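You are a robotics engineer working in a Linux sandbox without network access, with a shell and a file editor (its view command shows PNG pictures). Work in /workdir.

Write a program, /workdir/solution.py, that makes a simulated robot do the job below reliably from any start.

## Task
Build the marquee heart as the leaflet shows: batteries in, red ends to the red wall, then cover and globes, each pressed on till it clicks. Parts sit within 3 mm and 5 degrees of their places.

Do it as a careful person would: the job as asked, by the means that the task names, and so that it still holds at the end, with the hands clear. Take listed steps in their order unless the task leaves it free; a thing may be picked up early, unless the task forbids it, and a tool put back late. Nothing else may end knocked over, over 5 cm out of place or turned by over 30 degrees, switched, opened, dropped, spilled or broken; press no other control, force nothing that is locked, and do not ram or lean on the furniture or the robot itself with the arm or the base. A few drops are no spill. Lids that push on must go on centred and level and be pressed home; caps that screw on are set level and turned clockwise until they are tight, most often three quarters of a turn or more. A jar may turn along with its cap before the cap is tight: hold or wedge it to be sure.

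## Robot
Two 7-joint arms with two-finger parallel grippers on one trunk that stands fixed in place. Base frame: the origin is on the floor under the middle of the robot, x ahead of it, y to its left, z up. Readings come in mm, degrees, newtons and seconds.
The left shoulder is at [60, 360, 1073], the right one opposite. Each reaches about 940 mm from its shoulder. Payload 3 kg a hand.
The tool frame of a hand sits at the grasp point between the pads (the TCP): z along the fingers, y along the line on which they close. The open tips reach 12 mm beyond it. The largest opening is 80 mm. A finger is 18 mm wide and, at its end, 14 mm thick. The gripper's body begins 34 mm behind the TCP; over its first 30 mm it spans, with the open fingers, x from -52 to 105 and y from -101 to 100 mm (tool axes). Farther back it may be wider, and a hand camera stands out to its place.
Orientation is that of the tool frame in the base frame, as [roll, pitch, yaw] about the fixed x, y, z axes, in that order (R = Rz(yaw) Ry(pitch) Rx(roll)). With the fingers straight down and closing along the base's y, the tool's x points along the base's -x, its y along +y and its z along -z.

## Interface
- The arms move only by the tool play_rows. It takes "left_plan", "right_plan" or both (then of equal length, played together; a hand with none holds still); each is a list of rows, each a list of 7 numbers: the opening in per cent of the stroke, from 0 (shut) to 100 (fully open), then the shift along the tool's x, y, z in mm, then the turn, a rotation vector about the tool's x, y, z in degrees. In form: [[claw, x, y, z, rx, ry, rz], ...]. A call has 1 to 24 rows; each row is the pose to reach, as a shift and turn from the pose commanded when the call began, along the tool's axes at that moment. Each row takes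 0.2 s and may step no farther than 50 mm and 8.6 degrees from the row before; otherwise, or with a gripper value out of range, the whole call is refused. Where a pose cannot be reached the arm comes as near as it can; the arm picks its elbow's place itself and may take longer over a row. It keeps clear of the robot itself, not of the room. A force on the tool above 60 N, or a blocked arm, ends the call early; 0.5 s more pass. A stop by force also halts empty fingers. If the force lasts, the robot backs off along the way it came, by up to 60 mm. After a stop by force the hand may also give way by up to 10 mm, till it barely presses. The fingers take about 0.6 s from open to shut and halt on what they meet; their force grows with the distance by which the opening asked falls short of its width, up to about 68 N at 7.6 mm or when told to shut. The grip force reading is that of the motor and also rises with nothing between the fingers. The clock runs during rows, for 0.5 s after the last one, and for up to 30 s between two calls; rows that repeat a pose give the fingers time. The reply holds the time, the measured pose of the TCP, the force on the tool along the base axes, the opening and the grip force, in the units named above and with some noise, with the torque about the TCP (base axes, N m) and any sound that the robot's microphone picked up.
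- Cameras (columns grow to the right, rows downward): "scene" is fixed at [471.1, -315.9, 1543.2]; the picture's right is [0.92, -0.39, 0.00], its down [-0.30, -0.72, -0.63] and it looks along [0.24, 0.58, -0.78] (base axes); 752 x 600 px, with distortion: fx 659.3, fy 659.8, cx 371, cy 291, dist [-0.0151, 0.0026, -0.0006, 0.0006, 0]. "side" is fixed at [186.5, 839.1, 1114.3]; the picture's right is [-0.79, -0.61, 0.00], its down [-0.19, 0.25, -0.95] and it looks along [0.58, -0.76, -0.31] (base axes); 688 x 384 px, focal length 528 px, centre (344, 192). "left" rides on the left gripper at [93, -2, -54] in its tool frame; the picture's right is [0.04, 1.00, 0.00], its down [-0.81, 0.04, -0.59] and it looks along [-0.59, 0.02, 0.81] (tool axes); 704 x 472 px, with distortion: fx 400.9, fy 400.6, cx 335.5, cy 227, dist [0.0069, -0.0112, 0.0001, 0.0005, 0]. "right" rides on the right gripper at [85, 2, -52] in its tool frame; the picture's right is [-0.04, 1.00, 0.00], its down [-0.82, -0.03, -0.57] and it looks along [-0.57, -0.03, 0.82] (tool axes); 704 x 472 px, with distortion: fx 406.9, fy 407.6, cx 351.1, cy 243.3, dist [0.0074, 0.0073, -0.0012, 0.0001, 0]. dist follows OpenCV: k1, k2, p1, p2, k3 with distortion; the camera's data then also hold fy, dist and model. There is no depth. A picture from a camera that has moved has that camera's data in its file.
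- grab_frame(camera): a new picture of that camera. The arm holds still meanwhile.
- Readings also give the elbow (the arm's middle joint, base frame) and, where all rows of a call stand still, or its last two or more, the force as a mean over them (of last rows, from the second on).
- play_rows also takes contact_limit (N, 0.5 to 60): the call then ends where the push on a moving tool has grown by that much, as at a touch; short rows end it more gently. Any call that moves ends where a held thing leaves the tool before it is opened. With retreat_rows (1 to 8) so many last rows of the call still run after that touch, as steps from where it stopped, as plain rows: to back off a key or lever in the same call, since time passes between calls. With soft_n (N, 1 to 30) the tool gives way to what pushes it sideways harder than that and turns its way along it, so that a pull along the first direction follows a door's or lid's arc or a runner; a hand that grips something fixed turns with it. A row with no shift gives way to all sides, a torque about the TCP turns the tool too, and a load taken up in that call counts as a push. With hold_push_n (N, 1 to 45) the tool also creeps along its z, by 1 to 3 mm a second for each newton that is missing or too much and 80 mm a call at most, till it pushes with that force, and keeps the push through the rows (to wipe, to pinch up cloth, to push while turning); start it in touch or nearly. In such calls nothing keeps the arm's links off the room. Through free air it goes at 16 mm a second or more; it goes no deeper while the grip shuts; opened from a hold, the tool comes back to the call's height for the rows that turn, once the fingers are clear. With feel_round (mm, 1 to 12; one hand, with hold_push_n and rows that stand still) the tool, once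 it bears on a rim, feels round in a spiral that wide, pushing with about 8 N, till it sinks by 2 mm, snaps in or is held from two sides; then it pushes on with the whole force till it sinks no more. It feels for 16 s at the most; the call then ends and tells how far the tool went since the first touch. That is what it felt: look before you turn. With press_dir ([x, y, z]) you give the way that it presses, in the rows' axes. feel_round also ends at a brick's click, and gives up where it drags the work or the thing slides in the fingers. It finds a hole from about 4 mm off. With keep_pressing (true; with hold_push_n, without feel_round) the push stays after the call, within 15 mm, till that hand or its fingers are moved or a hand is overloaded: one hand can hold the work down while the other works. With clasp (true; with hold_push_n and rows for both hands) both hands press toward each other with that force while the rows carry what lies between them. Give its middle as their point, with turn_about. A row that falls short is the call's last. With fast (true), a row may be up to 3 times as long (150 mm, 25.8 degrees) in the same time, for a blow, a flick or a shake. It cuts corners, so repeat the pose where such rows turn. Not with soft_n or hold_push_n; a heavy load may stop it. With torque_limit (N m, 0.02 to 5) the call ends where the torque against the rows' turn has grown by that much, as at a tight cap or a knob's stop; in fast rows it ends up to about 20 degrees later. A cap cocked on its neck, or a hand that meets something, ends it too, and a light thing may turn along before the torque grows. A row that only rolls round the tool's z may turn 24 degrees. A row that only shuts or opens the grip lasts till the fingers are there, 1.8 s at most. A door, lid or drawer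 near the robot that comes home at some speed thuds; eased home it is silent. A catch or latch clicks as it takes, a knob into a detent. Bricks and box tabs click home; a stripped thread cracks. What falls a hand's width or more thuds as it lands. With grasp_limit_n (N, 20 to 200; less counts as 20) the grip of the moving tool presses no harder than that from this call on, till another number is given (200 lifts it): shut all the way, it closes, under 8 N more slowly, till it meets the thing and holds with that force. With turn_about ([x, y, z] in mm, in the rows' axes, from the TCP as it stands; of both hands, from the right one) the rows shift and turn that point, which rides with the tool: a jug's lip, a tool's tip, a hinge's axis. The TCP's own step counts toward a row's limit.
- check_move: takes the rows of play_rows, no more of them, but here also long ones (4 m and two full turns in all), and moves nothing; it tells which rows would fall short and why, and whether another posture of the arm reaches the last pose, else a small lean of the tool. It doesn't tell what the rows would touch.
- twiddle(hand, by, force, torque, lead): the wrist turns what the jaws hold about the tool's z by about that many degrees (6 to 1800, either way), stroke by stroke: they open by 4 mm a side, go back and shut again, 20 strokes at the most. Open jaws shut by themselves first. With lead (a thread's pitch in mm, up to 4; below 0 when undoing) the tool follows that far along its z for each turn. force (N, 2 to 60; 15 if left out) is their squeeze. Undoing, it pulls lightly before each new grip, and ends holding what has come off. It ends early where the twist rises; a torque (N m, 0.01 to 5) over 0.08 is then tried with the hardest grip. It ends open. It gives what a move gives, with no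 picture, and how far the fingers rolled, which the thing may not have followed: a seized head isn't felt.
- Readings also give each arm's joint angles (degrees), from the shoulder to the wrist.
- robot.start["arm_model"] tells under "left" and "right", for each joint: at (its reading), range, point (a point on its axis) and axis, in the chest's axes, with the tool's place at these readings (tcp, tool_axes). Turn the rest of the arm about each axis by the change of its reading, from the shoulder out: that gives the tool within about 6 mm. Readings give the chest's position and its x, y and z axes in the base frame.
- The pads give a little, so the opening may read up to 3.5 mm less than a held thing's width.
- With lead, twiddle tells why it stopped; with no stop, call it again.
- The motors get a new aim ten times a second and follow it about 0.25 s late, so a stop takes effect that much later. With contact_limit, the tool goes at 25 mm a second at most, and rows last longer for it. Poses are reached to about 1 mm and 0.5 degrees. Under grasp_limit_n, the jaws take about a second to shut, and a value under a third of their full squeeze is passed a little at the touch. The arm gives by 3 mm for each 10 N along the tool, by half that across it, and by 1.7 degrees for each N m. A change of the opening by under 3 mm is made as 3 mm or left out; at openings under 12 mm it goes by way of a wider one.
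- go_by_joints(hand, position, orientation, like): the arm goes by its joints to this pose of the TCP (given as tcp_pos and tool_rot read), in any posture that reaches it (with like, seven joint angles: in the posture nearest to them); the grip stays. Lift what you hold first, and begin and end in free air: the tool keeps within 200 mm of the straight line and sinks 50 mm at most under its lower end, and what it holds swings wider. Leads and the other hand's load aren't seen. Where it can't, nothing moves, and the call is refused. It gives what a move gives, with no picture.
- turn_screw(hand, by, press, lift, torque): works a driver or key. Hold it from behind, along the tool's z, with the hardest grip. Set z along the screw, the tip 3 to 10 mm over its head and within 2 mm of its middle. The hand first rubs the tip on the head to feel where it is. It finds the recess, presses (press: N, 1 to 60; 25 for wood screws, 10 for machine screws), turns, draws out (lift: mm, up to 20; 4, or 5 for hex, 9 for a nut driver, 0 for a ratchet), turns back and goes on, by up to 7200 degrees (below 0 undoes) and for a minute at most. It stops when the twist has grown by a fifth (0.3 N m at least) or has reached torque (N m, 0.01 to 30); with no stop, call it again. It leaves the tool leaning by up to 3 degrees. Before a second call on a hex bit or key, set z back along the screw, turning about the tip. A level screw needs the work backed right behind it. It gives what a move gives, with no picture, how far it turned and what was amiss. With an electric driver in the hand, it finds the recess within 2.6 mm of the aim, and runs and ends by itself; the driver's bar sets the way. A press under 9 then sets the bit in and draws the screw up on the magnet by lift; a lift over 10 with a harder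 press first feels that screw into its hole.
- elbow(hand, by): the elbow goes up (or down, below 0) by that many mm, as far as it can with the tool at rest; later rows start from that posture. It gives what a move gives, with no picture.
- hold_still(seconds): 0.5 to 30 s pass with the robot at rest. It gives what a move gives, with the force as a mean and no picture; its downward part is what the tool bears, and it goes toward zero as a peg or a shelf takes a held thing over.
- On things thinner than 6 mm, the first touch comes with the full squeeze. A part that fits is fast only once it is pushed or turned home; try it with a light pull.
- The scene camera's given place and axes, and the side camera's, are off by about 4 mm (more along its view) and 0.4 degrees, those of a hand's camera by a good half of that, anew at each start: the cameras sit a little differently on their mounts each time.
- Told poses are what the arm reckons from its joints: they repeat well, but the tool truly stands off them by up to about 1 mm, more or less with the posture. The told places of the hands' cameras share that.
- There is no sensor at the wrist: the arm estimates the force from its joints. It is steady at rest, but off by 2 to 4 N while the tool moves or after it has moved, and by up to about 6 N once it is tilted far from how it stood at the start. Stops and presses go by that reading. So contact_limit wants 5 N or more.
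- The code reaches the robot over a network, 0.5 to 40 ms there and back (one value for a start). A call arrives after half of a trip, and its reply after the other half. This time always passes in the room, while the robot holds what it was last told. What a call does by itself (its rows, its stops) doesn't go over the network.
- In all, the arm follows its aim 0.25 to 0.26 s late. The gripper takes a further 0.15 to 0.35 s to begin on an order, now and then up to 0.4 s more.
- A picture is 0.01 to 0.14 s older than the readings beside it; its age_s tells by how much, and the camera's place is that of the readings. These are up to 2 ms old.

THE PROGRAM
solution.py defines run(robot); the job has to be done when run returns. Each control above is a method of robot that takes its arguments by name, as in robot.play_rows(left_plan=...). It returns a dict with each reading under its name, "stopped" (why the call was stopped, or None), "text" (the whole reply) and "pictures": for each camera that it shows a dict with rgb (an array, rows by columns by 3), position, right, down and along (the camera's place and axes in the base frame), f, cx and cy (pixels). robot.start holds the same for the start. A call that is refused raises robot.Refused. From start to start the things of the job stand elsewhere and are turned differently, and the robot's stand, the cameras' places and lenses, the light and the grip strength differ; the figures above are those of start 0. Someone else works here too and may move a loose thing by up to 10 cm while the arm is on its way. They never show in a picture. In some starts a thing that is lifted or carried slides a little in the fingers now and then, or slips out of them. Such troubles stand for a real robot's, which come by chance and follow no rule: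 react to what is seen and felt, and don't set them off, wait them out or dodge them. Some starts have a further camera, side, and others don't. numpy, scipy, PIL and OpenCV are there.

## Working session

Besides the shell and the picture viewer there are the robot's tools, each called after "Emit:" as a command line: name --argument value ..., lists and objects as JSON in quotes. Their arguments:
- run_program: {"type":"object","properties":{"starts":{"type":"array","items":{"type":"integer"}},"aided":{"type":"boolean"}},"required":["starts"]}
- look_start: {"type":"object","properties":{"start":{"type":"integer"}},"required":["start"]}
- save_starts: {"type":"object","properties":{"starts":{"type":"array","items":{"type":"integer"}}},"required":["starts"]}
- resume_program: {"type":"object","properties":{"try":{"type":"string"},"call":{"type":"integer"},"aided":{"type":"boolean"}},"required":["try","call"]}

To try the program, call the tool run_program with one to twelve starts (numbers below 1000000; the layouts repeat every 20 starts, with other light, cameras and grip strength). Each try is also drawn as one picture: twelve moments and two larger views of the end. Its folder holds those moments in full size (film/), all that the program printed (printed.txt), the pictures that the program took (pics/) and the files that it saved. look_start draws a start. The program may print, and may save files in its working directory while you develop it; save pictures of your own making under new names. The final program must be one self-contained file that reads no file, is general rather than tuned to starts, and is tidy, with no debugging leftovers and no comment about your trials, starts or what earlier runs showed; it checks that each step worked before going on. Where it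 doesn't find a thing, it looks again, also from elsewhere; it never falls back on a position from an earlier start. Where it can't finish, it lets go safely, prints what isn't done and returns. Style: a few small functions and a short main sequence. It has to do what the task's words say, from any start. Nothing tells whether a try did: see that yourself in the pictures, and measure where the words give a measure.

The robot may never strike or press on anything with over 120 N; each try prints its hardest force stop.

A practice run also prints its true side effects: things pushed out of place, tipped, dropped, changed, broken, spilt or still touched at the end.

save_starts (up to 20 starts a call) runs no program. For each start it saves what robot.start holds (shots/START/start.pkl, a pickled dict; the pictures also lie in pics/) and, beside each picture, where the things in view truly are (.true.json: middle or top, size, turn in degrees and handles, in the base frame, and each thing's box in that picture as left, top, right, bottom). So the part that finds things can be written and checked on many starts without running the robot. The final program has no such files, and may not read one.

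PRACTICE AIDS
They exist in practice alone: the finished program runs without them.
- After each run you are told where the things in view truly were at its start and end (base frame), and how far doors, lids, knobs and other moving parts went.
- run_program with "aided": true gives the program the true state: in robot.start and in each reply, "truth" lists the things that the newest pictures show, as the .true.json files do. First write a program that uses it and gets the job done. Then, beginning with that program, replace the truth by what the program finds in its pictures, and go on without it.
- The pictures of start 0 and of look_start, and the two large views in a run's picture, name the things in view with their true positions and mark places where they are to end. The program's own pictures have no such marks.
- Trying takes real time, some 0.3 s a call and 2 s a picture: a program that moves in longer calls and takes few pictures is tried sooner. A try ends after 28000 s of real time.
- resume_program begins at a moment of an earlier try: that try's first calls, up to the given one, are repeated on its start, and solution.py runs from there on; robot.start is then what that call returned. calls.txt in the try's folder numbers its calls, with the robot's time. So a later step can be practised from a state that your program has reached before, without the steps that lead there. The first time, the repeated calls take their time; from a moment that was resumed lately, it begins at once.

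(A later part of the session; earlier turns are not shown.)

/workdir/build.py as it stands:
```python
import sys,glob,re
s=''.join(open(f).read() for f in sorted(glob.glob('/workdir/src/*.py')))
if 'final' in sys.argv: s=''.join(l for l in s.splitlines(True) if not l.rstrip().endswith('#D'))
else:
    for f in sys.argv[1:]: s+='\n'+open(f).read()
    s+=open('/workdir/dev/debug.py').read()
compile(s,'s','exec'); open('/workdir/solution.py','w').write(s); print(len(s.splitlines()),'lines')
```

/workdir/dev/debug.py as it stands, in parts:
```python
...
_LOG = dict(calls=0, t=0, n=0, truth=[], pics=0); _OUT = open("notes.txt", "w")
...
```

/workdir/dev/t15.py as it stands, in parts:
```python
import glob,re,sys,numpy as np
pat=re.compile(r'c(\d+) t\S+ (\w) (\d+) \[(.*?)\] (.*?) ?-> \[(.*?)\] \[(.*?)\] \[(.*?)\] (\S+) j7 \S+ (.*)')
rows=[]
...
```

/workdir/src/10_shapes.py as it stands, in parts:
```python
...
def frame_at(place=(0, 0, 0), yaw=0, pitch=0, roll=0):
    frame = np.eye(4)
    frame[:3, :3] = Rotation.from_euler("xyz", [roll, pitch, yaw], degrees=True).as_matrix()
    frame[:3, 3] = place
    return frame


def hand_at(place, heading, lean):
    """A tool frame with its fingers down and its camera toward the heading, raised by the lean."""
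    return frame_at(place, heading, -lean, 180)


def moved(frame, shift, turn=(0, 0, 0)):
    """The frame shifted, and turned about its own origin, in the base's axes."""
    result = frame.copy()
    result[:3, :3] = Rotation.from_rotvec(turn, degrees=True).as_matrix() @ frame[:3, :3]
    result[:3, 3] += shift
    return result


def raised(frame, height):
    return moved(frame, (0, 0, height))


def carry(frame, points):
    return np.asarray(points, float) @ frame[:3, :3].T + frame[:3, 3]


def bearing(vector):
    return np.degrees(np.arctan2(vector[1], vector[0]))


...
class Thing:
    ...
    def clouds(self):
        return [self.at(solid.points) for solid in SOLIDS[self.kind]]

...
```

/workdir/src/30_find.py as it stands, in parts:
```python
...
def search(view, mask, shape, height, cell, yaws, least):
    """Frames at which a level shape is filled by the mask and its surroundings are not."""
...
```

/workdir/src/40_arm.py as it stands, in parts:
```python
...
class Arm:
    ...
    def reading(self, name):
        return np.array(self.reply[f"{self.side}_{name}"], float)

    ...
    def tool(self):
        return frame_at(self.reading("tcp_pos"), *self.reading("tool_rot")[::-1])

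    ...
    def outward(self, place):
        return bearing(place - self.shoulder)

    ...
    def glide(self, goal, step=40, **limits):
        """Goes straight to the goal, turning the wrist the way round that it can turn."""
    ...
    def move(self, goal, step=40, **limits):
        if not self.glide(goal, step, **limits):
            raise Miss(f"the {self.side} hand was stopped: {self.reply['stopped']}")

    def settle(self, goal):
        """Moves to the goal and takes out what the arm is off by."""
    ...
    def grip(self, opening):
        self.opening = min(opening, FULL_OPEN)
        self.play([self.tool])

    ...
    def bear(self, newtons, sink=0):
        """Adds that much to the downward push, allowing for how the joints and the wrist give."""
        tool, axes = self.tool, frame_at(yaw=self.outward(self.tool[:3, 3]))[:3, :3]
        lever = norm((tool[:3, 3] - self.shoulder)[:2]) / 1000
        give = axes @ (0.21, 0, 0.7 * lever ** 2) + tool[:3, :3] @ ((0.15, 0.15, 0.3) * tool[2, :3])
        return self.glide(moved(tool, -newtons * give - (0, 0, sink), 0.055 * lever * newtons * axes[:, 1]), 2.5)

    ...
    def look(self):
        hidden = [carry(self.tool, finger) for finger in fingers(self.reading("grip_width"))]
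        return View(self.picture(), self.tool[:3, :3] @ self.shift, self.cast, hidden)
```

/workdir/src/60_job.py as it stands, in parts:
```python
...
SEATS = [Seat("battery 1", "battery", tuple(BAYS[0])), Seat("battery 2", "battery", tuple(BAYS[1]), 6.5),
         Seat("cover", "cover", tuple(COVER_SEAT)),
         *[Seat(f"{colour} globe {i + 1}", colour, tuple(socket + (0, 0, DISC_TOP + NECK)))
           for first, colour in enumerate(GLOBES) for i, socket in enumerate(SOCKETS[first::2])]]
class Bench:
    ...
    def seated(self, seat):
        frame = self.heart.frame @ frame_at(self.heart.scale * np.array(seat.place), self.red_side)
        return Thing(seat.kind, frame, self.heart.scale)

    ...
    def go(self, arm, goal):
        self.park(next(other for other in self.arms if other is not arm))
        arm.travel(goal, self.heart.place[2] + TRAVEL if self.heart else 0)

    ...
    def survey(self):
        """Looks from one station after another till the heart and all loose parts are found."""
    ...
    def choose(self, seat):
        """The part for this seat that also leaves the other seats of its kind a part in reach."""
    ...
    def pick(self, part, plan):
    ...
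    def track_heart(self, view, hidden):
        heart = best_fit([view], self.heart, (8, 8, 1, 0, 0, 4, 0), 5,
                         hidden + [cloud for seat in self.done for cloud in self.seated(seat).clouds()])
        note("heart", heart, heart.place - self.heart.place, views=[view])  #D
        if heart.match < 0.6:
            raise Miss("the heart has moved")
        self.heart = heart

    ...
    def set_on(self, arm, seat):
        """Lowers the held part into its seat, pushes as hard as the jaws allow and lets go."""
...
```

```bash
cd /workdir && cat > dev/m7.py <<'E'
def run(robot):
    bench = Bench(robot); L, R = bench.arms
    L.opening = 34
    centre, radius = np.array([679.0, -215.2, 783.0]), 14.2 * 1.027
    base = L.tool
    def pose(gap, single, ahead=0):
        half = 0 if single else gap / 2
        top = centre + (0, 0, np.sqrt(radius ** 2 - half ** 2)) + ahead * np.r_[base[:2, 0] / norm(base[:2, 0]), 0]
        return moved(base, top - carry(base, (-8.7, (gap / 2 + 5) * single, 12)))
    for name, gap, single, ahead in [('V14', 14, 0, 0), ('V20', 20, 0, 0), ('V20back', 20, 0, -3), ('single', 30, 1, 0), ('shut', 0, 0, 0), ('shutback', 0, 0, -3), ('shutface', 0, 0, -7)]:
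        touching = pose(gap, single, ahead)
        L.grip(gap)
        L.settle(raised(touching, 10)); rest = L.push
        L.glide(raised(touching, -1), 2, contact_limit=10)
        first = L.tool[:3, 3]
        for cycle in range(3):
            log = []
            for target in (7, 14, 21, 26, 30, 33, 34, 34, 34, 34, 20):
                ok = L.bear(min(target - L.push + rest, 7))
                d = (L.tool[:3, 3] - first) @ frame_at(yaw=bearing(base[:, 0]))[:3, :3]
                log.append(f"{L.push - rest:.0f}({d[0]:.1f},{d[1]:.1f},{d[2]:.1f})")
                if not ok or L.clicked or d[2] < -6: break
            print(name, *log[2:], 'w', L.reading('grip_width'), '' if ok else 'STOP', 'click' * L.clicked)
            if not ok or L.clicked or d[2] < -6: break
        L.move(raised(touching, 12), 5)
        if L.clicked or d[2] < -6: break
E
python3 build.py dev/m7.py
```

```text
1067 lines
```

Emit:
resume_program --try "014_start202" --call 166

```text
start 202: the program ran to its end; ended at 217 s after 12 calls; force stops 0; side effects: mh white2 is still touched; picture: runs/018_start202/film.png
truly, at the start (base frame, mm): battery middle [807.0, -447.0, 755.0], turned 134.0 degrees; battery middle [778.0, -476.0, 755.0], turned 134.0 degrees; battery cover middle [661.0, 55.0, 752.0], turned 174.0 degrees; white globe middle [793.0, 76.0, 766.0], turned -89.0 degrees; white globe middle [702.0, -412.0, 766.0], turned 117.0 degrees; white globe middle [839.0, 36.0, 766.0], turned 146.0 degrees; white globe middle [638.0, -469.0, 766.0], turned 64.0 degrees; gold globe middle [641.0, -408.0, 766.0], turned -120.0 degrees; gold globe middle [800.0, -10.0, 766.0], turned 109.0 degrees; gold globe middle [698.0, -472.0, 766.0], turned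 -48.0 degrees; gold globe middle [754.0, 30.0, 766.0], turned 30.0 degrees; sugar tin middle [771.0, 228.0, 749.0], turned 72.0 degrees; globe holder middle [797.0, 33.0, 746.0], turned -130.0 degrees; pink mailer right lid wing middle [885.0, 351.0, 742.0], turned to 0.0 degrees (shut 90.0, open 0.0); pink mailer right inner wall middle [702.0, 444.0, 742.0], turned to 0.0 degrees (shut 90.0, open 0.0); pink mailer right back ear middle [823.0, 420.0, 742.0], turned to 0.0 degrees (shut 90.0, open 0.0)
truly, at the end (base frame, mm): battery middle [747.0, -217.0, 763.0], turned -93.0 degrees; battery middle [775.0, -219.0, 763.0], turned -93.0 degrees; battery cover middle [761.0, -218.0, 764.0], turned 87.0 degrees; white globe middle [793.0, 76.0, 766.0], turned -89.0 degrees; white globe middle [702.0, -412.0, 766.0], turned 117.0 degrees; white globe middle [676.0, -212.0, 776.0], turned 141.0 degrees; white globe middle [638.0, -469.0, 766.0], turned 64.0 degrees; gold globe middle [641.0, -408.0, 766.0], turned -120.0 degrees; gold globe middle [800.0, -10.0, 766.0], turned 109.0 degrees; gold globe middle [698.0, -472.0, 766.0], turned -48.0 degrees; gold globe middle [754.0, 30.0, 766.0], turned 30.0 degrees; marquee heart middle [757.0, -218.0, 753.0], turned -93.0 degrees; globe holder middle [670.0, -440.0, 746.0], turned -94.0 degrees; battery rest middle [793.0, -461.0, 748.0], turned 134.0 degrees; globe holder middle [797.0, 33.0, 746.0], turned -130.0 degrees; leaflet middle [1034.0, -204.0, 873.0], turned -108.0 degrees
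truly, parts that move: pink mailer right lid wing turns from 90 (shut) to 0 (open) degrees: 0 at the start, 0 to 0 on the way, 0 at the end; pink mailer right inner wall turns from 90 (shut) to 0 (open) degrees: 0 at the start, 0 to 0 on the way, 0 at the end; pink mailer right back ear turns from 90 (shut) to 0 (open) degrees: 0 at the start, 0 to 0 on the way, 0 at the end; pink mailer right wall top turns from 90 (shut) to 0 (open) degrees: 0 at the start, 0 to 0 on the way, 0 at the end; pink mailer right outer wall turns from 90 (shut) to 0 (open) degrees: -0 at the start, -0 to -0 on the way, -0 at the end; pink mailer right front ear turns from 90 (shut) to 0 (open) degrees: -0 at the start, -0 to -0 on the way, -0 at the end
V14 20(0.0,0.0,-0.7) 25(-0.2,0.1,-0.9) 32(-0.4,0.2,-1.0) 33(-0.3,0.4,-1.2) 32(-0.0,0.6,-1.3) 32(0.3,0.1,-2.1) w 15.1  click
```

```bash
cd /workdir && grep "shift" runs/014_start202/notes.txt; cat > dev/m7.py <<'E'
def run(robot):
    bench = Bench(robot); L, R = bench.arms
    L.opening = 34
    import re
    L.shift, L.cast = np.array(SHIFT), np.array(CAST)
    bench.heart, bench.red_side = Thing('heart', frame_at((760.9, -219.8, 742.4), -93.4), 1.027), 0
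    bench.done = SEATS[:3]; seat = SEATS[3]
    base = L.tool; axes = frame_at(yaw=bearing(base[:, 0]))[:3, :3]
    def track():
        with suppress(Miss): bench.track_heart(L.look(), bench.seated(seat).clouds())
        T = [t for t in _LOG['truth'] if t['name'] == 'white globe' and norm(np.array(t['centre']) - bench.seated(seat).place) < 30]
        return bench.seated(seat).place, (T[0]['centre'][:2], T[0].get('tilt')) if T else None
    for name, gap, ahead in [('shut', 0, 0), ('V14', 14, 0), ('shut', 0, -2), ('shut', 0, 2)]:
        centre, t = track(); print(name, ahead, centre.round(1), t)
        top = centre + (0, 0, np.sqrt(14.6 ** 2 - gap ** 2 / 4)) + ahead * axes[:, 0]
        touching = moved(base, top - carry(base, (-8.7, 0, 12)))
        L.grip(gap)
        L.settle(raised(touching, 10)); rest = L.push
        L.glide(raised(touching, -1), 2, contact_limit=10)
        for target in (0, 7, 14, 21, 26, 28, 28, 28, 28):
            ok = L.bear(min(target - L.push + rest, 7))
            d = (L.tool - touching)[:3, 3] @ axes
            if target not in (7, 21):
                c, t = track()
                print(f"  t{_LOG['t']:.0f} {L.push - rest:.0f} hand", d.round(1), 'socket', ((c - centre) @ axes)[:2].round(1), t, 'click' * L.clicked)
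            if not ok or d[2] < -6: return
        L.bear(rest - L.push)
        L.move(raised(touching, 25), 5)
E
python3 - <<'E'
import re
l=[l for l in open('/workdir/runs/014_start202/notes.txt') if 'shift left' in l][0]
g=re.findall(r'\[(.*?)\]',l); s=open('/workdir/dev/m7.py').read()
open('/workdir/dev/m7.py','w').write(s.replace('SHIFT',str([float(x) for x in g[0].split()])).replace('CAST',str([float(x) for x in g[2].split()])))
E
python3 build.py dev/m7.py
```

```text
c8 t12 shift left [-1.47 1.31 -1.00] [0.30 0.13 0.24] [0.98 1.00 0.96]
c14 t18 shift right [0.42 0.14 -1.11] [0.27 0.44 0.41] [1.01 1.00 0.89]
1069 lines
```

Emit:
resume_program --try "014_start202" --call 166 --aided true

```text
start 202: the program ran to its end; ended at 274 s after 90 calls; force stops 0; side effects: none; picture: runs/019_start202/film.png
truly, at the start (base frame, mm): battery middle [807.0, -447.0, 755.0], turned 134.0 degrees; battery middle [778.0, -476.0, 755.0], turned 134.0 degrees; battery cover middle [661.0, 55.0, 752.0], turned 174.0 degrees; white globe middle [793.0, 76.0, 766.0], turned -89.0 degrees; white globe middle [702.0, -412.0, 766.0], turned 117.0 degrees; white globe middle [839.0, 36.0, 766.0], turned 146.0 degrees; white globe middle [638.0, -469.0, 766.0], turned 64.0 degrees; gold globe middle [641.0, -408.0, 766.0], turned -120.0 degrees; gold globe middle [800.0, -10.0, 766.0], turned 109.0 degrees; gold globe middle [698.0, -472.0, 766.0], turned -48.0 degrees; gold globe middle [754.0, 30.0, 766.0], turned 30.0 degrees; sugar tin middle [771.0, 228.0, 749.0], turned 72.0 degrees; globe holder middle [797.0, 33.0, 746.0], turned -130.0 degrees; pink mailer right lid wing middle [885.0, 351.0, 742.0], turned to 0.0 degrees (shut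 90.0, open 0.0); pink mailer right inner wall middle [702.0, 444.0, 742.0], turned to 0.0 degrees (shut 90.0, open 0.0); pink mailer right back ear middle [823.0, 420.0, 742.0], turned to 0.0 degrees (shut 90.0, open 0.0)
truly, at the end (base frame, mm): battery cover middle [764.0, -219.0, 764.0], turned 87.0 degrees; white globe middle [793.0, 76.0, 766.0], turned -89.0 degrees; white globe middle [702.0, -412.0, 766.0], turned 117.0 degrees; white globe middle [678.0, -214.0, 777.0], turned 140.0 degrees; white globe middle [638.0, -469.0, 766.0], turned 64.0 degrees; gold globe middle [641.0, -408.0, 766.0], turned -120.0 degrees; gold globe middle [800.0, -10.0, 766.0], turned 109.0 degrees; gold globe middle [698.0, -472.0, 766.0], turned -48.0 degrees; gold globe middle [754.0, 30.0, 766.0], turned 30.0 degrees; marquee heart middle [759.0, -219.0, 753.0], turned -93.0 degrees; globe holder middle [670.0, -440.0, 746.0], turned -94.0 degrees; battery rest middle [793.0, -461.0, 748.0], turned 134.0 degrees; globe holder middle [797.0, 33.0, 746.0], turned -130.0 degrees; leaflet middle [1034.0, -204.0, 873.0], turned -108.0 degrees
truly, parts that move: pink mailer right lid wing turns from 90 (shut) to 0 (open) degrees: 0 at the start, 0 to 0 on the way, 0 at the end; pink mailer right inner wall turns from 90 (shut) to 0 (open) degrees: 0 at the start, 0 to 0 on the way, 0 at the end; pink mailer right back ear turns from 90 (shut) to 0 (open) degrees: 0 at the start, 0 to 0 on the way, 0 at the end
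shut 0 [ 678.7 -215.   782.1] ([678.0, -215.0], 0)
  t209 1 hand [ 0.  -0.6  0.5] socket [-0.2  0.4] ([678.0, -215.0], 0) 
  t212 12 hand [ 0.2 -0.3 -0. ] socket [-0.5 -0. ] ([678.0, -215.0], 0) 
  t214 26 hand [ 0.2 -0.4 -0.5] socket [-0.2  0. ] ([678.0, -215.0], 0) 
  t215 27 hand [ 0.  -0.3 -0.5] socket [-0.2  0.1] ([678.0, -215.0], 0) 
  t216 28 hand [ 0.  -0.4 -0.6] socket [0.1 0. ] ([678.0, -215.0], 0) 
  t217 28 hand [ 0.  -0.4 -0.6] socket [ 0.2 -0. ] ([678.0, -215.0], 0) 
  t218 28 hand [ 0.  -0.4 -0.6] socket [ 0.1 -0.1] ([678.0, -215.0], 0) 
V14 0 [ 678.8 -214.8  781.6] ([678.0, -215.0], 0)
  t226 2 hand [-0.1 -0.7  0.4] socket [-0.4 -0. ] ([678.0, -215.0], 0) 
  t228 12 hand [-0.  -0.6 -0.2] socket [-0.1 -0.1] ([678.0, -214.0], 0) 
  t231 24 hand [ 0.2  0.1 -0.7] socket [-0.1 -0. ] ([678.0, -214.0], 2) 
  t232 28 hand [-0.1  0.3 -0.9] socket [-0.1 -0.1] ([678.0, -214.0], 2) 
  t233 28 hand [-0.1  0.3 -0.9] socket [-0.2 -0. ] ([678.0, -214.0], 2) 
  t234 28 hand [-0.1  0.3 -0.9] socket [-0.2 -0.1] ([678.0, -214.0], 2) 
  t234 28 hand [-0.1  0.3 -0.9] socket [-0.2 -0.1] ([678.0, -214.0], 2) 
shut -2 [ 678.8 -214.9  782. ] ([678.0, -214.0], 0)
  t243 0 hand [-0.1 -0.1  1.2] socket [-0.4 -0.1] ([678.0, -214.0], 0) 
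  t246 13 hand [ 0.2 -0.1  0.3] socket [-0.1  0.1] ([678.0, -214.0], 0) 
  t248 25 hand [ 0.  -0.5  0. ] socket [-0.2  0.1] ([678.0, -214.0], 0) 
  t249 28 hand [ 0.1 -0.6 -0.1] socket [-0.2  0. ] ([678.0, -215.0], 0) 
  t250 28 hand [ 0.1 -0.6 -0.1] socket [-0.2 -0. ] ([678.0, -215.0], 0) 
  t251 27 hand [ 0.1 -0.6 -0.1] socket [-0.1 -0. ] ([678.0, -215.0], 0) 
  t252 29 hand [ 0.2 -0.7 -0.1] socket [ 0.3 -0.2] ([678.0, -215.0], 0) 
shut 2 [ 678.6 -214.9  781.8] ([678.0, -214.0], 0)
  t262 -0 hand [-0.   0.8  1.2] socket [-0. -0.] ([678.0, -214.0], 0) 
  t264 12 hand [-0.4  0.  -0. ] socket [0.1 0.1] ([678.0, -215.0], 0) 
  t267 25 hand [-0.4 -0.1 -0.2] socket [0.  0.1] ([678.0, -215.0], 0) 
  t268 28 hand [-0.4  0.  -0.2] socket [0.1 0.2] ([678.0, -215.0], 0) 
  t269 28 hand [-0.4  0.  -0.2] socket [0.  0.2] ([678.0, -215.0], 0) 
  t270 29 hand [-0.3  0.  -0.2] socket [0.  0.2] ([678.0, -215.0], 1) 
  t270 28 hand [-0.4  0.  -0.2] socket [0.  0.3] ([678.0, -215.0], 0)
```

```bash
cd /workdir && ls runs | head -40 | tr '\n' ' '; for d in runs/006* runs/007* runs/008*; do echo $d; grep -h -A14 "== white globe 1" $d/notes.txt 2>/dev/null | grep "press" | head -3 | cut -c1-220; done
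```

```text
003_start4 004_start4 005_start40 005_start41 005_start42 005_start43 005_start44 005_start45 005_start46 005_start47 005_start48 005_start49 006_start4 007_start4 008_start0 008_start1 008_start2 008_start3 008_start5 008_start6 009_start100 009_start107 009_start108 009_start109 009_start110 009_start111 009_start112 009_start113 010_start114 010_start115 010_start116 010_start117 010_start118 010_start128 010_start131 010_start133 011_start128 012_start128 013_start0 013_start109 runs/006_start4
runs/007_start4
c155 t182 press [601.1 -250.8 776.8] [-1.7 0.00 5.1] 4.9 
c156 t184 press [601.1 -250.9 776.8] [-1.20 0.40 12.0] 11.8 
c157 t185 press [601.1 -250.9 776.7] [-1.20 0.40 18.7] 18.5 
runs/008_start0
runs/008_start1
c138 t163 press 1.6/3 1.5/10 1.4/17 1.4/25 1.1/30 -1.6/33 snap eased 2.5 [-0.10 -0.20]
runs/008_start2
c143 t173 press 1.1/2 0.9/7 0.9/13 0.8/21 0.4/27 -1.2/32 -2.6/42 snap eased -0.50 [0.00 0.20]
runs/008_start3
c168 t187 press 1.3/2 1.2/8 1.1/17 1.1/22 -0.1/29 snap eased 1.6 [-0.10 0.00]
runs/008_start5
c152 t172 press 1.5/3 1.5/9 1.4/15 1.4/22 1.2/28 -4.0/27 NOCLICK eased 2.5 [-0.70 0.30]
c165 t187 press 2.5/2 2.2/7 2.0/15 1.8/22 1.6/29 0.6/35 snap eased 2.3 [0.30 -0.20]
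runs/008_start6
c146 t175 press 1.2/4 0.2/10 snap eased -1.10 [0.10 0.10]
```

```bash
cd /workdir && cat > dev/m8.py <<'E'
CONFIGS = [('flat', 0, 0), ('flat', 20, 0), ('flat', 30, 1), ('edge', 0, 0), ('flat', 0, 0), ('flat', 20, 0), ('edge', 30, 1), ('flat', 30, 1)]
def run(robot):
    bench = Bench(robot); L, R = bench.arms
    L.opening = 34
    L.shift, L.cast, R.shift, R.cast = map(np.array, ([-1.47, 1.31, -1.0], [.98, 1, .96], [.42, .14, -1.11], [1.01, 1, .89]))
    bench.heart, bench.red_side = Thing('heart', frame_at((760.9, -219.8, 742.4), -93.4), 1.027), 0
    bench.done = SEATS[:4]
    bench.survey()
    bench.done = SEATS[:3]
    for seat, (name, gap, single) in zip(SEATS[3:], CONFIGS):
        if seat is not SEATS[3]:
            bench.set_on(bench.pick(*bench.choose(seat)), seat)
        A = R; A.clicked = False
        centre = bench.seated(seat).place
        base = hand_at(centre + (0, 0, 60), A.outward(centre), 0 if name == 'flat' else 25); axes = frame_at(yaw=bearing(base[:, 0]))[:3, :3]
        bench.go(A, base)
        def track():
            with suppress(Miss): bench.track_heart(A.look(), bench.seated(seat).clouds())
            return bench.seated(seat).place
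        centre = track()
        top = centre + (0, 0, np.sqrt(14.6 ** 2 - (gap * (not single)) ** 2 / 4))
        touching = moved(base, top - carry(base, (-8.7 * (name == 'edge'), (gap / 2 + 5) * single, 12)))
        A.grip(gap)
        A.settle(raised(touching, 10)); rest = A.push
        A.glide(raised(touching, -1), 2, contact_limit=10)
        log = []
        for target in (7, 14, 20, 25, 28, 28, 31, 31, 34, 34, 37, 37, 40, 40, 43, 43, 46, 46, 49, 49):
            was = A.clicked
            ok = A.bear(min(target - A.push + rest, 7))
            d = (A.tool - touching)[:3, 3] @ axes
            if target > 20: log.append(f"{A.push - rest:.0f}({d[0]:.1f},{d[1]:.1f},{d[2]:.1f})" + 'CLICK' * (A.clicked and not was) + 'STOP' * (not ok))
            if not ok or d[2] < -6 or was: break
        A.bear(min(0, rest - A.push))
        A.move(base, 8)
        print(seat.name, name, gap, single, *log, 'socket', ((track() - centre) @ axes)[:2].round(1))
        bench.done.append(seat)
E
python3 build.py dev/m8.py
```

```text
1077 lines
```

Emit:
resume_program --try "014_start202" --call 166

```text
start 202: the program ran to its end; ended at 628 s after 410 calls; force stops 0; side effects: none; picture: runs/020_start202/film.png
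truly, at the start (base frame, mm): battery middle [807.0, -447.0, 755.0], turned 134.0 degrees; battery middle [778.0, -476.0, 755.0], turned 134.0 degrees; battery cover middle [661.0, 55.0, 752.0], turned 174.0 degrees; white globe middle [793.0, 76.0, 766.0], turned -89.0 degrees; white globe middle [702.0, -412.0, 766.0], turned 117.0 degrees; white globe middle [839.0, 36.0, 766.0], turned 146.0 degrees; white globe middle [638.0, -469.0, 766.0], turned 64.0 degrees; gold globe middle [641.0, -408.0, 766.0], turned -120.0 degrees; gold globe middle [800.0, -10.0, 766.0], turned 109.0 degrees; gold globe middle [698.0, -472.0, 766.0], turned -48.0 degrees; gold globe middle [754.0, 30.0, 766.0], turned 30.0 degrees; sugar tin middle [771.0, 228.0, 749.0], turned 72.0 degrees; globe holder middle [797.0, 33.0, 746.0], turned -130.0 degrees; pink mailer right lid wing middle [885.0, 351.0, 742.0], turned to 0.0 degrees (shut 90.0, open 0.0); pink mailer right inner wall middle [702.0, 444.0, 742.0], turned to 0.0 degrees (shut 90.0, open 0.0); pink mailer right back ear middle [823.0, 420.0, 742.0], turned to 0.0 degrees (shut 90.0, open 0.0)
truly, at the end (base frame, mm): battery cover middle [767.0, -219.0, 764.0], turned 87.0 degrees; white globe middle [824.0, -222.0, 776.0], turned -137.0 degrees; white globe middle [791.0, -325.0, 776.0], turned 120.0 degrees; white globe middle [682.0, -214.0, 776.0], turned 143.0 degrees; white globe middle [803.0, -115.0, 776.0], turned 74.0 degrees; gold globe middle [738.0, -160.0, 776.0], turned -108.0 degrees; gold globe middle [848.0, -288.0, 776.0], turned 75.0 degrees; gold globe middle [856.0, -159.0, 776.0], turned -21.0 degrees; gold globe middle [732.0, -273.0, 776.0], turned 11.0 degrees; marquee heart middle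 [763.0, -218.0, 753.0], turned -93.0 degrees; globe holder middle [797.0, 33.0, 746.0], turned -130.0 degrees; leaflet middle [1034.0, -204.0, 873.0], turned -108.0 degrees; globe holder middle [670.0, -440.0, 746.0], turned -94.0 degrees; battery rest middle [793.0, -461.0, 748.0], turned 134.0 degrees; sugar tin middle [771.0, 228.0, 749.0], turned 72.0 degrees; pink mailer right front ear middle [716.0, 567.0, 742.0], turned to -0.0 degrees (shut 90.0, open 0.0)
truly, parts that move: pink mailer right lid wing turns from 90 (shut) to 0 (open) degrees: 0 at the start, 0 to 0 on the way, 0 at the end; pink mailer right inner wall turns from 90 (shut) to 0 (open) degrees: 0 at the start, 0 to 0 on the way, 0 at the end; pink mailer right back ear turns from 90 (shut) to 0 (open) degrees: 0 at the start, 0 to 0 on the way, 0 at the end; pink mailer right front ear turns from 90 (shut) to 0 (open) degrees: -0 at the start, -0 to -0 on the way, -0 at the end; pink mailer right wall top turns from 90 (shut) to 0 (open) degrees: 0 at the start, 0 to 0 on the way, 0 at the end; pink mailer right outer wall turns from 90 (shut) to 0 (open) degrees: -0 at the start, -0 to -0 on the way, -0 at the end; pink mailer tuck flap turns from 90 (shut) to 0 (open) degrees: -0 at the start, -0 to -0 on the way, -0 at the end
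white globe 1 flat 0 0 25(-0.0,-0.1,0.4) 27(-0.3,0.0,0.4) 29(-0.3,0.0,0.4) 31(-0.6,0.5,0.4) 33(-0.2,0.4,0.4) 33(-0.5,0.5,0.4) 34(-0.5,0.5,0.4) 38(-1.1,0.6,-0.1) 37(-1.2,0.1,-0.1) 39(-1.2,0.6,-0.7)CLICK 39(-1.2,0.6,-0.7) socket [-0.  0.]
white globe 2 flat 20 0 24(0.7,-0.4,0.3) 27(0.4,-0.2,-0.1) 29(0.1,-0.2,-0.3) 31(0.0,-0.1,-0.4) 31(0.0,-0.1,-0.4) 34(0.1,-0.0,-0.6) 34(0.1,-0.0,-0.6) 36(-0.6,0.5,-1.3) 37(-0.3,0.3,-1.1)CLICK 39(-0.3,0.3,-1.1) socket [0.1 0.2]
white globe 3 flat 30 1 24(-0.3,0.7,0.2) 28(-0.2,0.5,-0.0) 28(-0.3,0.3,0.1) 30(-0.2,0.5,-0.1) 32(-0.6,0.6,-0.1) 33(-1.0,0.3,-0.9)CLICK 34(-1.0,0.3,-0.9) socket [ 0.7 -0. ]
white globe 4 edge 0 0 24(-0.3,0.9,0.6) 28(-0.3,0.9,0.5) 28(-0.3,1.0,0.5) 31(0.1,0.8,0.4) 31(-0.0,0.9,0.4) 34(-0.5,0.8,0.4) 34(-0.4,0.9,0.4) 37(-0.1,0.5,-0.7)CLICK 36(-0.2,0.4,-0.7) socket [-0.3 -0.1]
gold globe 1 flat 0 0 24(0.3,0.1,1.1) 28(0.4,0.2,1.0) 30(0.1,0.1,1.0) 30(0.1,0.2,1.0) 32(0.0,-0.1,1.0) 34(-0.1,0.4,0.8) 32(-0.0,0.2,0.9) 38(0.0,0.3,-0.0)CLICK 37(0.0,0.3,-0.0) socket [0.3 0.1]
gold globe 2 flat 20 0 26(0.5,-0.1,1.3) 28(0.4,-0.5,1.2) 28(0.3,-0.5,1.2) 32(-0.1,-0.6,1.0) 31(-0.1,-0.5,1.0) 33(-0.3,-0.1,1.0) 35(-0.5,0.0,0.8) 36(-0.6,-0.2,0.7) 37(-0.5,-0.2,0.3)CLICK 37(-0.5,-0.2,0.3) socket [-0.7 -0.3]
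gold globe 3 edge 30 1 26(0.0,-0.6,0.5) 27(0.1,-0.5,0.5) 28(0.3,-0.6,0.4) 31(0.1,-0.5,0.4) 31(-0.0,-0.5,0.3) 34(-0.1,-0.5,0.3) 34(-0.0,-0.1,0.2) 37(0.0,0.0,0.2) 37(0.0,0.0,0.1) 39(0.1,0.0,-0.9)CLICK 39(0.1,-0.1,-0.9) socket [ 0.3 -0.1]
gold globe 4 flat 30 1 23(-1.0,-0.1,-0.0) 28(-1.4,0.1,-0.2) 28(-1.4,0.0,-0.2) 32(-1.4,0.2,-0.4) 32(-1.5,0.1,-0.2) 33(-1.4,0.2,-0.4) 34(-1.4,0.3,-0.4) 36(-1.5,0.2,-1.1)CLICK 37(-1.5,0.2,-1.1) socket [0.3 0.1]
```

```bash
cd /workdir && awk '{n=substr($1,2)+0} n>=411 && n<=417' runs/014_start204/moves.txt | cut -c1-170; cat > dev/m7.py <<'E'
def run(robot):
    bench = Bench(robot); L, A = bench.arms
    A.opening = 0; first = A.tool; axes = frame_at(yaw=bearing(first[:, 0]))[:3, :3]; rest = -1
    for hi in (26, 28, 30, 32, 34, 36, 38, 44, 50):
        log = []
        for target in [hi - 6, hi] * 8:
            was = A.clicked
            ok = A.bear(min(target - A.push + rest, 8))
            d = (A.tool - first)[:3, 3] @ axes
            if target == hi or not ok or was != A.clicked: log.append(f"{A.push - rest:.0f}({d[0]:.1f},{d[2]:.1f})" + 'CLICK' * (A.clicked and not was) + 'STOP' * (not ok))
            if d[2] < -6: break
        print(*log, A.reading('grip_width'))
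        if d[2] < -6: break
E
python3 build.py dev/m7.py
```

```text
c411 t484.4 r 1 [0.00 -0.00 -0.00 0.00 0.00 0.00 0.00]  -> [705.6 -105.7 823.8] [-179.8 -20.0 6.0] [-1.10 -2.8 -2.0] 0.00 j7 -132.4  
c412 t485.3 r 1 [0.00 0.88 0.50 15.2 -0.01 -0.10 0.03]  -> [712.0 -105.6 810.6] [-179.8 -20.0 6.0] [-0.60 -1.40 -0.30] 0.00 j7 -132.3  
c413 t486.0 r 1 [0.00 -0.59 -0.12 0.65 -0.01 -0.10 0.03]  -> [711.2 -105.3 809.4] [-179.8 -20.0 6.0] [0.30 -0.90 0.50] 0.00 j7 -132.0  
c414 t486.8 r 1 [0.00 0.54 0.26 -0.22 -0.01 -0.10 0.03]  -> [711.9 -105.6 809.6] [-179.8 -20.0 6.0] [-0.40 -1.00 -0.20] 0.00 j7 -132.2  
c415 t488.5 r 6 [0.00 -4.3 -0.07 11.0 -0.01 -0.10 0.03] {'contact_limit': 10} -> [712.2 -105.8 799.9] [-179.5 -19.6 5.9] [-1.6 -1.30 5.5] 0.00 j7 -132.3  
c416 t489.4 r 2 [0.00 -2.5 0.41 3.8 -0.07 -0.26 -0.02]  -> [711.9 -105.7 799.7] [-179.9 -19.7 6.0] [-0.80 -2.0 11.2] 0.00 j7 -131.9  
c417 t490.4 r 2 [0.00 -2.6 0.39 3.9 -0.07 -0.26 -0.02]  -> [711.7 -105.6 799.6] [-179.8 -19.6 6.1] [-0.70 -1.8 18.1] 0.00 j7 -132.1  
1054 lines
```

Emit:
resume_program --try "014_start204" --call 417

```text
start 204: the program ran to its end; ended at 622 s after 144 calls; force stops 0; side effects: mh gold0 is still touched; picture: runs/021_start204/film.png
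truly, at the start (base frame, mm): battery middle [618.0, 28.0, 745.0], turned -137.0 degrees; battery middle [645.0, -1.0, 745.0], turned -137.0 degrees; battery cover middle [485.0, -454.0, 741.0], turned 81.0 degrees; white globe middle [748.0, 53.0, 755.0], turned -92.0 degrees; white globe middle [760.0, -4.0, 755.0], turned -25.0 degrees; white globe middle [806.0, 65.0, 755.0], turned -39.0 degrees; white globe middle [817.0, 7.0, 755.0], turned -91.0 degrees; gold globe middle [632.0, -410.0, 755.0], turned 20.0 degrees; gold globe middle [634.0, -468.0, 755.0], turned 17.0 degrees; gold globe middle [691.0, -408.0, 755.0], turned -31.0 degrees; gold globe middle [693.0, -466.0, 755.0], turned -35.0 degrees; battery rest middle [631.0, 14.0, 738.0], turned -137.0 degrees; globe holder middle [783.0, 30.0, 736.0], turned -79.0 degrees; globe holder middle [662.0, -438.0, 736.0], turned -88.0 degrees; marquee heart middle [668.0, -207.0, 743.0], turned -55.0 degrees; sugar tin middle [784.0, 264.0, 739.0], turned -125.0 degrees
truly, at the end (base frame, mm): battery middle [665.0, -211.0, 754.0], turned -53.0 degrees; battery middle [688.0, -195.0, 752.0], turned -55.0 degrees; battery cover middle [677.0, -203.0, 753.0], turned 126.0 degrees; white globe middle [759.0, -270.0, 765.0], turned -116.0 degrees; white globe middle [721.0, -171.0, 765.0], turned -21.0 degrees; white globe middle [641.0, -103.0, 765.0], turned -64.0 degrees; white globe middle [609.0, -251.0, 765.0], turned -131.0 degrees; gold globe middle [708.0, -105.0, 765.0], turned 41.0 degrees; gold globe middle [634.0, -468.0, 755.0], turned 17.0 degrees; gold globe middle [683.0, -266.0, 765.0], turned -56.0 degrees; gold globe middle [780.0, -206.0, 765.0], turned -15.0 degrees; marquee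 heart middle [673.0, -206.0, 743.0], turned -55.0 degrees; battery rest middle [631.0, 14.0, 738.0], turned -137.0 degrees; globe holder middle [783.0, 30.0, 736.0], turned -79.0 degrees; globe holder middle [662.0, -438.0, 736.0], turned -88.0 degrees; leaflet middle [992.0, -328.0, 863.0], turned -120.0 degrees
truly, parts that move: pink mailer front wall turns from 90 (shut) to 0 (open) degrees: 0 at the start, 0 to 0 on the way, 0 at the end; pink mailer left front ear turns from 90 (shut) to 0 (open) degrees: -0 at the start, -0 to -0 on the way, -0 at the end; pink mailer right front ear turns from 90 (shut) to 0 (open) degrees: -0 at the start, -0 to -0 on the way, -0 at the end; pink mailer left outer wall turns from 90 (shut) to 0 (open) degrees: -0 at the start, -0 to -0 on the way, -0 at the end; pink mailer right inner wall turns from 90 (shut) to 0 (open) degrees: 0 at the start, 0 to 0 on the way, 0 at the end
25(-0.0,-0.1) 25(-0.1,-0.1) 25(-0.1,-0.2) 24(-0.1,-0.2) 25(-0.1,-0.2) 25(0.1,-0.2) 27(-0.2,-0.2) 25(0.2,-0.2) 0.0
26(-0.3,-0.2) 28(0.2,-0.3) 28(-0.3,-0.3) 26(-0.4,-0.3) 27(-0.3,-0.3) 27(-0.3,-0.3) 27(-0.3,-0.3) 29(-0.3,-0.4) 0.0
29(-0.1,-0.6) 29(-0.3,-0.5) 29(-0.1,-0.2) 30(-0.2,-0.2) 30(-0.3,-0.2) 28(-0.3,-0.2) 30(-0.2,-0.2) 29(-0.2,-0.2) 0.0
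30(-0.2,-0.5) 32(-0.5,-0.8) 31(-0.4,-0.8) 30(-0.4,-0.8) 32(-0.8,-0.6) 31(-0.1,-0.5) 32(-0.3,-0.4) 31(-0.0,-0.7) 0.0
34(-0.5,-1.4)CLICK 33(-0.3,-1.2) 32(-0.4,-1.2) 35(-0.4,-1.2) 34(-0.4,-1.2) 33(-0.4,-1.2) 33(-0.4,-1.2) 36(-0.3,-1.2) 0.0
34(-0.4,-1.2) 34(-0.4,-1.2) 38(-0.4,-1.3) 35(-0.4,-1.2) 37(-0.4,-1.2) 32(-0.4,-1.2) 35(-0.5,-1.2) 34(-0.4,-1.2) 0.0
39(-0.4,-1.3) 38(-0.4,-1.3) 40(-0.5,-1.3) 38(-0.5,-1.3) 35(-0.4,-1.3) 37(-0.4,-1.3) 36(-0.4,-1.3) 34(-0.5,-1.3) 0.0
46(-0.5,-1.3) 45(-0.5,-1.3) 41(-0.5,-1.3) 46(-0.6,-1.4) 42(-0.6,-1.4) 45(-0.6,-1.4) 42(-0.6,-1.4) 47(-0.6,-1.4) 0.0
49(-0.7,-1.4) 50(-0.7,-1.4) 48(-0.7,-1.4) 46(-0.6,-1.4) 50(-0.5,-1.4) 50(-0.6,-1.4) 51(-0.6,-1.4) 47(-0.4,-1.4) 0.0
```

```bash
cd /workdir && for s in 212 213 214 215 216 217 218 219 220 221 222 223; do echo -n "$s "; sed -n '/== battery 1/,/== cover/p' runs/016_start$s/notes.txt | grep " press \|after bat" | sed 's/^c[0-9]* t[0-9]* //; s/eased.*//; s/after battery.*m0.[0-9]*/| b2/' | tr '\n' ' '; echo; done; sed -n '/== battery 2/,/== cover/p' runs/016_start213/notes.txt | cut -c1-170;  awk '{n=substr($1,2)+0} n>=78 && n<=93' runs/016_start213/moves.txt | cut -c1-170
```

```text
212 press 7.2/-1 6.8/5 6.3/8 NOCLICK  press 6.3/2 6.3/8 4.8/14 0.5/14 snap  | b2 [-1.31 -2.5 9.2] #19 press 5.4/9 2.3/10 -0.5/17 snap  
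213 press 6.5/2 6.7/9 NOCLICK  press 6.7/-1 6.7/6 6.6/13 4.0/18 2.0/16 snap  | b2 [-0.96 -2.3 8.6] #19 press 6.4/0 6.0/6 5.3/12 3.2/16 0.6/24 snap  
214 press 2.8/5 0.5/5 0.5/12 snap  press 0.5/2 0.4/8 0.4/11 snap  | b2 [-2.3 1.9 8.3] #19 press 3.6/8 -0.0/7 -0.2/12 snap  
215 press 1.3/1 0.8/6 0.5/12 snap  press 0.5/0 0.5/6 0.5/12 snap  | b2 [2.5 2.6 9.0] #19 press 1.5/3 0.5/10 snap  
216 press 3.4/6 1.4/5 -0.0/10 snap  press -0.0/-0 -0.0/8 -0.0/11 snap  | b2 [1.07 -2.3 8.4] #19 press 1.8/5 -0.5/9 snap  
217 press 3.2/6 0.9/5 -0.4/10 snap  press -0.3/-1 -0.6/7 -0.6/10 snap  | b2 [-0.83 -2.2 8.7] #19 press 5.3/2 5.0/8 1.6/9 snap  
218 press 0.9/3 -0.2/7 -0.2/16 snap  press 0.3/-2 -0.1/3 -0.2/10 snap  | b2 [1.37 1.8 5.7] #21 press 2.0/4 -0.4/8 -0.4/12 snap  
219 press 3.8/4 0.5/4 -0.2/12 snap  press -0.3/0 -0.3/6 -0.3/13 snap  | b2 [-1.29 -0.64 7.7] #19 press 2.4/6 0.9/10 snap  
220 press 1.4/4 0.2/8 0.2/12 snap  press 0.2/1 0.2/6 0.1/11 snap  | b2 [-1.9 0.13 7.6] #18 press 1.8/3 0.0/7 -0.2/13 snap  
221 press 6.8/-0 6.1/5 5.3/8 NOCLICK  press 5.3/0 5.3/7 2.1/8 0.6/15 snap  | b2 [1.8 -1.6 8.7] #18 press 4.3/9 3.9/13 -0.6/15 snap  
222 press 2.7/5 0.4/4 0.1/11 snap  press 0.1/2 0.1/10 snap  | b2 [0.08 -2.4 8.3] #19 press 3.5/6 -0.2/8 -0.3/12 snap  
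223 press 3.8/4 0.5/4 0.1/13 snap  press 0.1/0 0.1/7 0.1/11 snap  | b2 [-2.7 2.1 9.0] #18 press 3.9/6 -0.3/6 -0.5/13 snap  
c56 t75 == battery 2 left 5.5 [[117.4 479.3] [289.3 686.5]] 0.00
c61 t84 near battery[580.8 170.4 748.7] y97.7 m0.96 #15
c63 t85 pick battery[580.4 170.2 749.1] y97.8 m0.86 0.61 1.00 #15 #16
c67 t90 width 11.9 13.5
c73 t99 held [0.01 0.25 8.5] [0.11 0.25 0.32] battery[732.9 -7.7 801.8] y-99.5 m1.00 tilt 0.00 11.9  #17
c73 t99 heart heart[741.8 -9.9 734.7] y-99.2 m0.94 s0.985 [-1.35 -0.17 -0.29] #17
c77 t102 held [-0.07 0.16 8.2] [-0.09 -0.09 -0.34] battery[731.4 -8.8 774.0] y-99.0 m1.00 tilt 0.00 11.9  #18
c77 t102 heart heart[741.9 -9.9 734.7] y-99.2 m0.82 s0.985 [0.17 0.06 -0.09] #18
c79 t104 goal [732.0 -8.3 764.6]
c83 t108 heart heart[746.5 -10.9 734.3] y-99.2 m0.94 s0.985 [4.6 -1.03 -0.32] #19
c83 t108 after battery[735.4 -11.6 764.7] y-99.2 m0.70 [-0.96 -2.3 8.6] #19
c91 t119 press 6.4/0 6.0/6 5.3/12 3.2/16 0.6/24 snap eased 0.10 [-2.2 0.00]
c92 t121 after snap
c92 t121 == cover right 1.19 [[100.6 447.3] [36.1 660.9]] 12.0
c78 t103.0 l 1 [0.00 -0.66 -0.30 4.1 -0.20 -0.00 0.18]  -> [732.3 -7.2 778.4] [180.0 -0.10 -98.9] [0.70 0.30 0.20] 11.9 j7 104.1  
c79 t103.7 l 1 [0.00 1.14 0.13 0.28 -0.20 -0.00 0.18]  -> [732.2 -8.4 777.6] [179.6 0.20 -99.4] [1.8 1.10 -0.90] 11.9 j7 104.0  
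c80 t105.0 l 4 [0.00 -0.04 0.18 6.5 0.20 0.30 -0.32] {'contact_limit': 10} -> [731.5 -8.5 771.9] [179.7 -0.50 -98.8] [1.20 1.5 0.80] 11.9 j7 104.0  
c81 t106.2 l 1 [19.4 0.00 0.00 0.00 0.00 0.00 0.00]  -> [731.5 -8.6 771.9] [179.7 -0.50 -98.9] [2.0 0.40 0.60] 15.9 j7 104.0  
c82 t108.1 l 7 [19.4 0.44 0.26 -50.0 0.00 0.00 0.00]  -> [731.5 -8.4 821.0] [179.7 -0.50 -98.9] [0.20 2.0 0.50] 15.9 j7 104.1  
c84 t109.5 l 1 [0.00 0.00 0.00 -0.00 0.00 0.00 0.00]  -> [731.8 -8.7 821.4] [179.7 -0.50 -98.9] [0.30 1.8 1.10] 0.00 j7 104.1  
c85 t110.4 l 2 [0.00 -0.41 -4.8 34.6 0.10 -0.40 0.18]  -> [736.3 -9.1 787.2] [179.8 0.00 -99.4] [1.10 1.5 2.1] 0.00 j7 104.0  
c86 t112.8 l 7 [0.00 0.19 -0.21 12.4 0.00 0.10 -0.32] {'contact_limit': 10} -> [737.3 -9.6 781.2] [179.8 0.00 -98.9] [2.9 1.5 2.3] 0.00 j7 104.5 stopped in row 7 (left ha
c87 t113.9 l 3 [0.00 -0.50 1.37 5.0 -0.28 -0.10 -0.00]  -> [736.2 -9.5 780.8] [-180.0 0.00 -98.9] [5.0 -0.70 8.6] 0.00 j7 104.5  
c88 t115.0 l 3 [0.00 -0.50 1.38 5.4 -0.28 -0.10 0.00]  -> [736.2 -9.6 780.1] [179.7 0.10 -98.9] [4.5 1.30 14.4] 0.00 j7 104.5  
c89 t116.2 l 3 [0.00 -0.49 1.36 5.7 -0.28 -0.10 -0.00]  -> [735.9 -9.5 778.0] [-180.0 0.00 -98.9] [4.7 -0.20 18.6] 0.00 j7 104.4  
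c90 t117.2 l 3 [0.00 -0.50 1.38 6.0 -0.28 -0.10 -0.00]  -> [735.3 -9.6 775.4] [179.5 0.00 -99.0] [1.8 1.20 26.5] 0.00 j7 104.4  snap
c91 t119.4 l 8 [0.00 1.7 -4.7 -17.5 0.97 0.35 0.00]  -> [735.1 -9.6 775.6] [179.5 0.10 -99.0] [1.6 -0.10 2.2] 0.00 j7 104.4  
c92 t120.9 l 5 [0.00 -0.06 0.31 -35.0 0.00 0.00 0.00]  -> [735.0 -9.1 810.6] [179.5 0.10 -99.0] [1.10 0.60 -0.40] 0.00 j7 104.4  
c93 t122.2 l 4 [0.00 -0.12 0.61 -69.4 0.00 0.00 0.00]  -> [735.1 -9.2 880.2] [179.4 0.10 -99.0] [2.2 0.10 0.40] 0.00 j7 104.7  
```

```bash
cd /workdir && python3 - <<'E'
import glob,re,numpy as np
for d in sorted(glob.glob('runs/01[346]*')):
    T=open(d+'/notes.txt').read(); T=T[T.index('== battery 2'):T.index('== cover')]
    H=re.findall(r'heart heart\[.*?\] y(\S+) m\S+ s(\S+) \[(.*?)\]',T); y,s,sh=H[2]; a=np.radians(float(y)); R=np.array([[np.cos(a),np.sin(a)],[-np.sin(a),np.cos(a)]])
    af=np.array(re.search(r'after battery.*m\S+ \[(.*?)\]',T)[1].split(),float)
    held=re.findall(r'held \[(.*?)\]',T)[-1]
    print(d[-8:],s,'lean',T.split('\n')[0].split()[-1],'heart',(R@np.array(sh.split(),float)[:2]).round(1),'batt',(R@af[:2]).round(1),af[2],'held',held,re.search(r'width (\S+)',T)[1],re.search(r'press (.*) eased',T)[1])
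E
```

```text
3_start0 1.004 lean 0.00 heart [-0.3  1.5] batt [-1.9 -0.4] 7.4 held -0.24 -0.08 7.3 12.2 3.4/5 0.0/8 snap
start109 1.000 lean -0.00 heart [-0.7 -0.3] batt [-3.7  0.3] 9.3 held -0.72 0.24 8.3 12.0 5.1/7 3.7/11 3.5/20 -1.0/20 snap
start118 1.032 lean -0.00 heart [-1.1  3.7] batt [-2.4 -0.7] 8.4 held -0.46 -0.14 7.4 12.9 2.7/3 -0.2/6 snap
start119 1.022 lean -12.0 heart [-0.1  1.6] batt [ 1.3 -0.1] 7.4 held -0.36 -0.14 8.2 12.9 4.9/2 4.5/7 2.8/12 -0.3/16 snap
start200 1.000 lean 0.00 heart [0.5 2.1] batt [-3.3 -0.6] 9.4 held -0.18 -0.10 8.6 12.0 3.4/5 -0.1/6 snap
start201 1.032 lean 0.00 heart [0.6 3.4] batt [ 2.3 -0.7] 8.5 held -0.08 -0.15 7.5 12.9 4.5/7 1.5/9 -0.5/14 snap
start202 1.027 lean 0.00 heart [0.1 5.2] batt [ 2.3 -0.7] 8.7 held 0.15 -0.10 7.9 12.8 4.6/8 2.3/10 -0.6/17 snap
start203 1.041 lean -0.00 heart [-0.1  3.5] batt [-3.8 -0.5] 9.4 held -0.14 0.23 7.8 12.6 3.8/6 -0.4/9 snap
start204 1.002 lean -0.00 heart [0.  4.7] batt [ 2.  -0.7] 7.9 held -0.22 -0.32 8.1 12.2 2.1/4 snap
start205 1.035 lean 12.0 heart [0.1 5.2] batt [-4.7 -2.1] 11.0 held -0.00 -0.17 8.6 12.8 3.5/6 -0.7/8 snap
start206 1.020 lean 0.00 heart [-0.5  3.1] batt [-4.  -0.7] 9.8 held 0.35 -0.15 8.3 12.5 5.0/7 3.4/13 -0.8/16 snap
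start207 1.026 lean 0.00 heart [-0.7  0.2] batt [-4.3 -0.2] 9.8 held -0.53 0.24 7.6 12.8 5.3/8 3.3/11 -0.9/14 snap
start208 1.042 lean -0.00 heart [-0.4  3.3] batt [ 2.2 -0.8] 8.3 held -0.32 0.05 8.5 13.0 2.7/6 -0.7/7 snap
start209 1.011 lean -0.00 heart [0.1 5.2] batt [-3.8 -0.7] 9.4 held 0.76 -0.07 7.4 12.4 3.8/7 0.2/8 snap
start210 1.032 lean 0.00 heart [1.4 3.4] batt [-4.5 -0.6] 9.9 held -0.11 0.20 8.1 12.6 1.2/4 snap
start211 0.992 lean -0.00 heart [-0.  4.] batt [-4.5 -0.6] 10.5 held 0.08 0.07 8.4 12.2 5.0/7 3.1/11 -0.1/15 snap
start212 1.051 lean 0.00 heart [0.3 3.2] batt [ 2.7 -0.8] 9.2 held 0.30 -0.34 7.4 13.5 5.4/9 2.3/10 -0.5/17 snap
start213 0.985 lean 0.00 heart [0.3 4.7] batt [ 2.4 -0.6] 8.6 held -0.07 0.16 8.2 11.9 6.4/0 6.0/6 5.3/12 3.2/16 0.6/24 snap
start214 0.979 lean -0.00 heart [0.3 3.3] batt [-2.9 -0.7] 8.3 held 0.01 0.24 7.8 12.3 3.6/8 -0.0/7 -0.2/12 snap
start215 1.046 lean -0.00 heart [-0.   3.6] batt [-3.5 -0.8] 9.0 held 0.11 0.42 8.9 12.8 1.5/3 0.5/10 snap
start216 0.997 lean -0.00 heart [0.5 3.9] batt [ 2.5 -0.6] 8.4 held -0.08 0.37 8.2 12.3 1.8/5 -0.5/9 snap
start217 1.035 lean 0.00 heart [0.4 0.3] batt [2.3 0.2] 8.7 held -0.08 0.17 7.6 12.7 5.3/2 5.0/8 1.6/9 snap
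start218 1.032 lean 0.00 heart [-0.8  3.3] batt [-2.1 -0.7] 5.7 held -0.11 0.09 7.5 13.0 2.0/4 -0.4/8 -0.4/12 snap
start219 1.020 lean -12.0 heart [0.3 5. ] batt [ 1.3 -0.6] 7.7 held 0.42 0.22 9.2 12.5 2.4/6 0.9/10 snap
start220 1.002 lean 0.00 heart [0.3 3.5] batt [-1.7 -0.8] 7.6 held 0.50 -0.19 8.8 12.5 1.8/3 0.0/7 -0.2/13 snap
start221 1.026 lean 0.00 heart [-0.5  3.9] batt [ 2.4 -0.5] 8.7 held -0.13 -0.05 7.5 12.6 4.3/9 3.9/13 -0.6/15 snap
start222 1.029 lean 0.00 heart [-0.  -0.1] batt [2.4 0.2] 8.3 held 0.19 -0.13 8.7 12.5 3.5/6 -0.2/8 -0.3/12 snap
start223 1.038 lean -0.00 heart [0.2 2.4] batt [-3.4 -0.6] 9.0 held -0.08 0.05 8.4 12.8 3.9/6 -0.3/6 -0.5/13 snap
```

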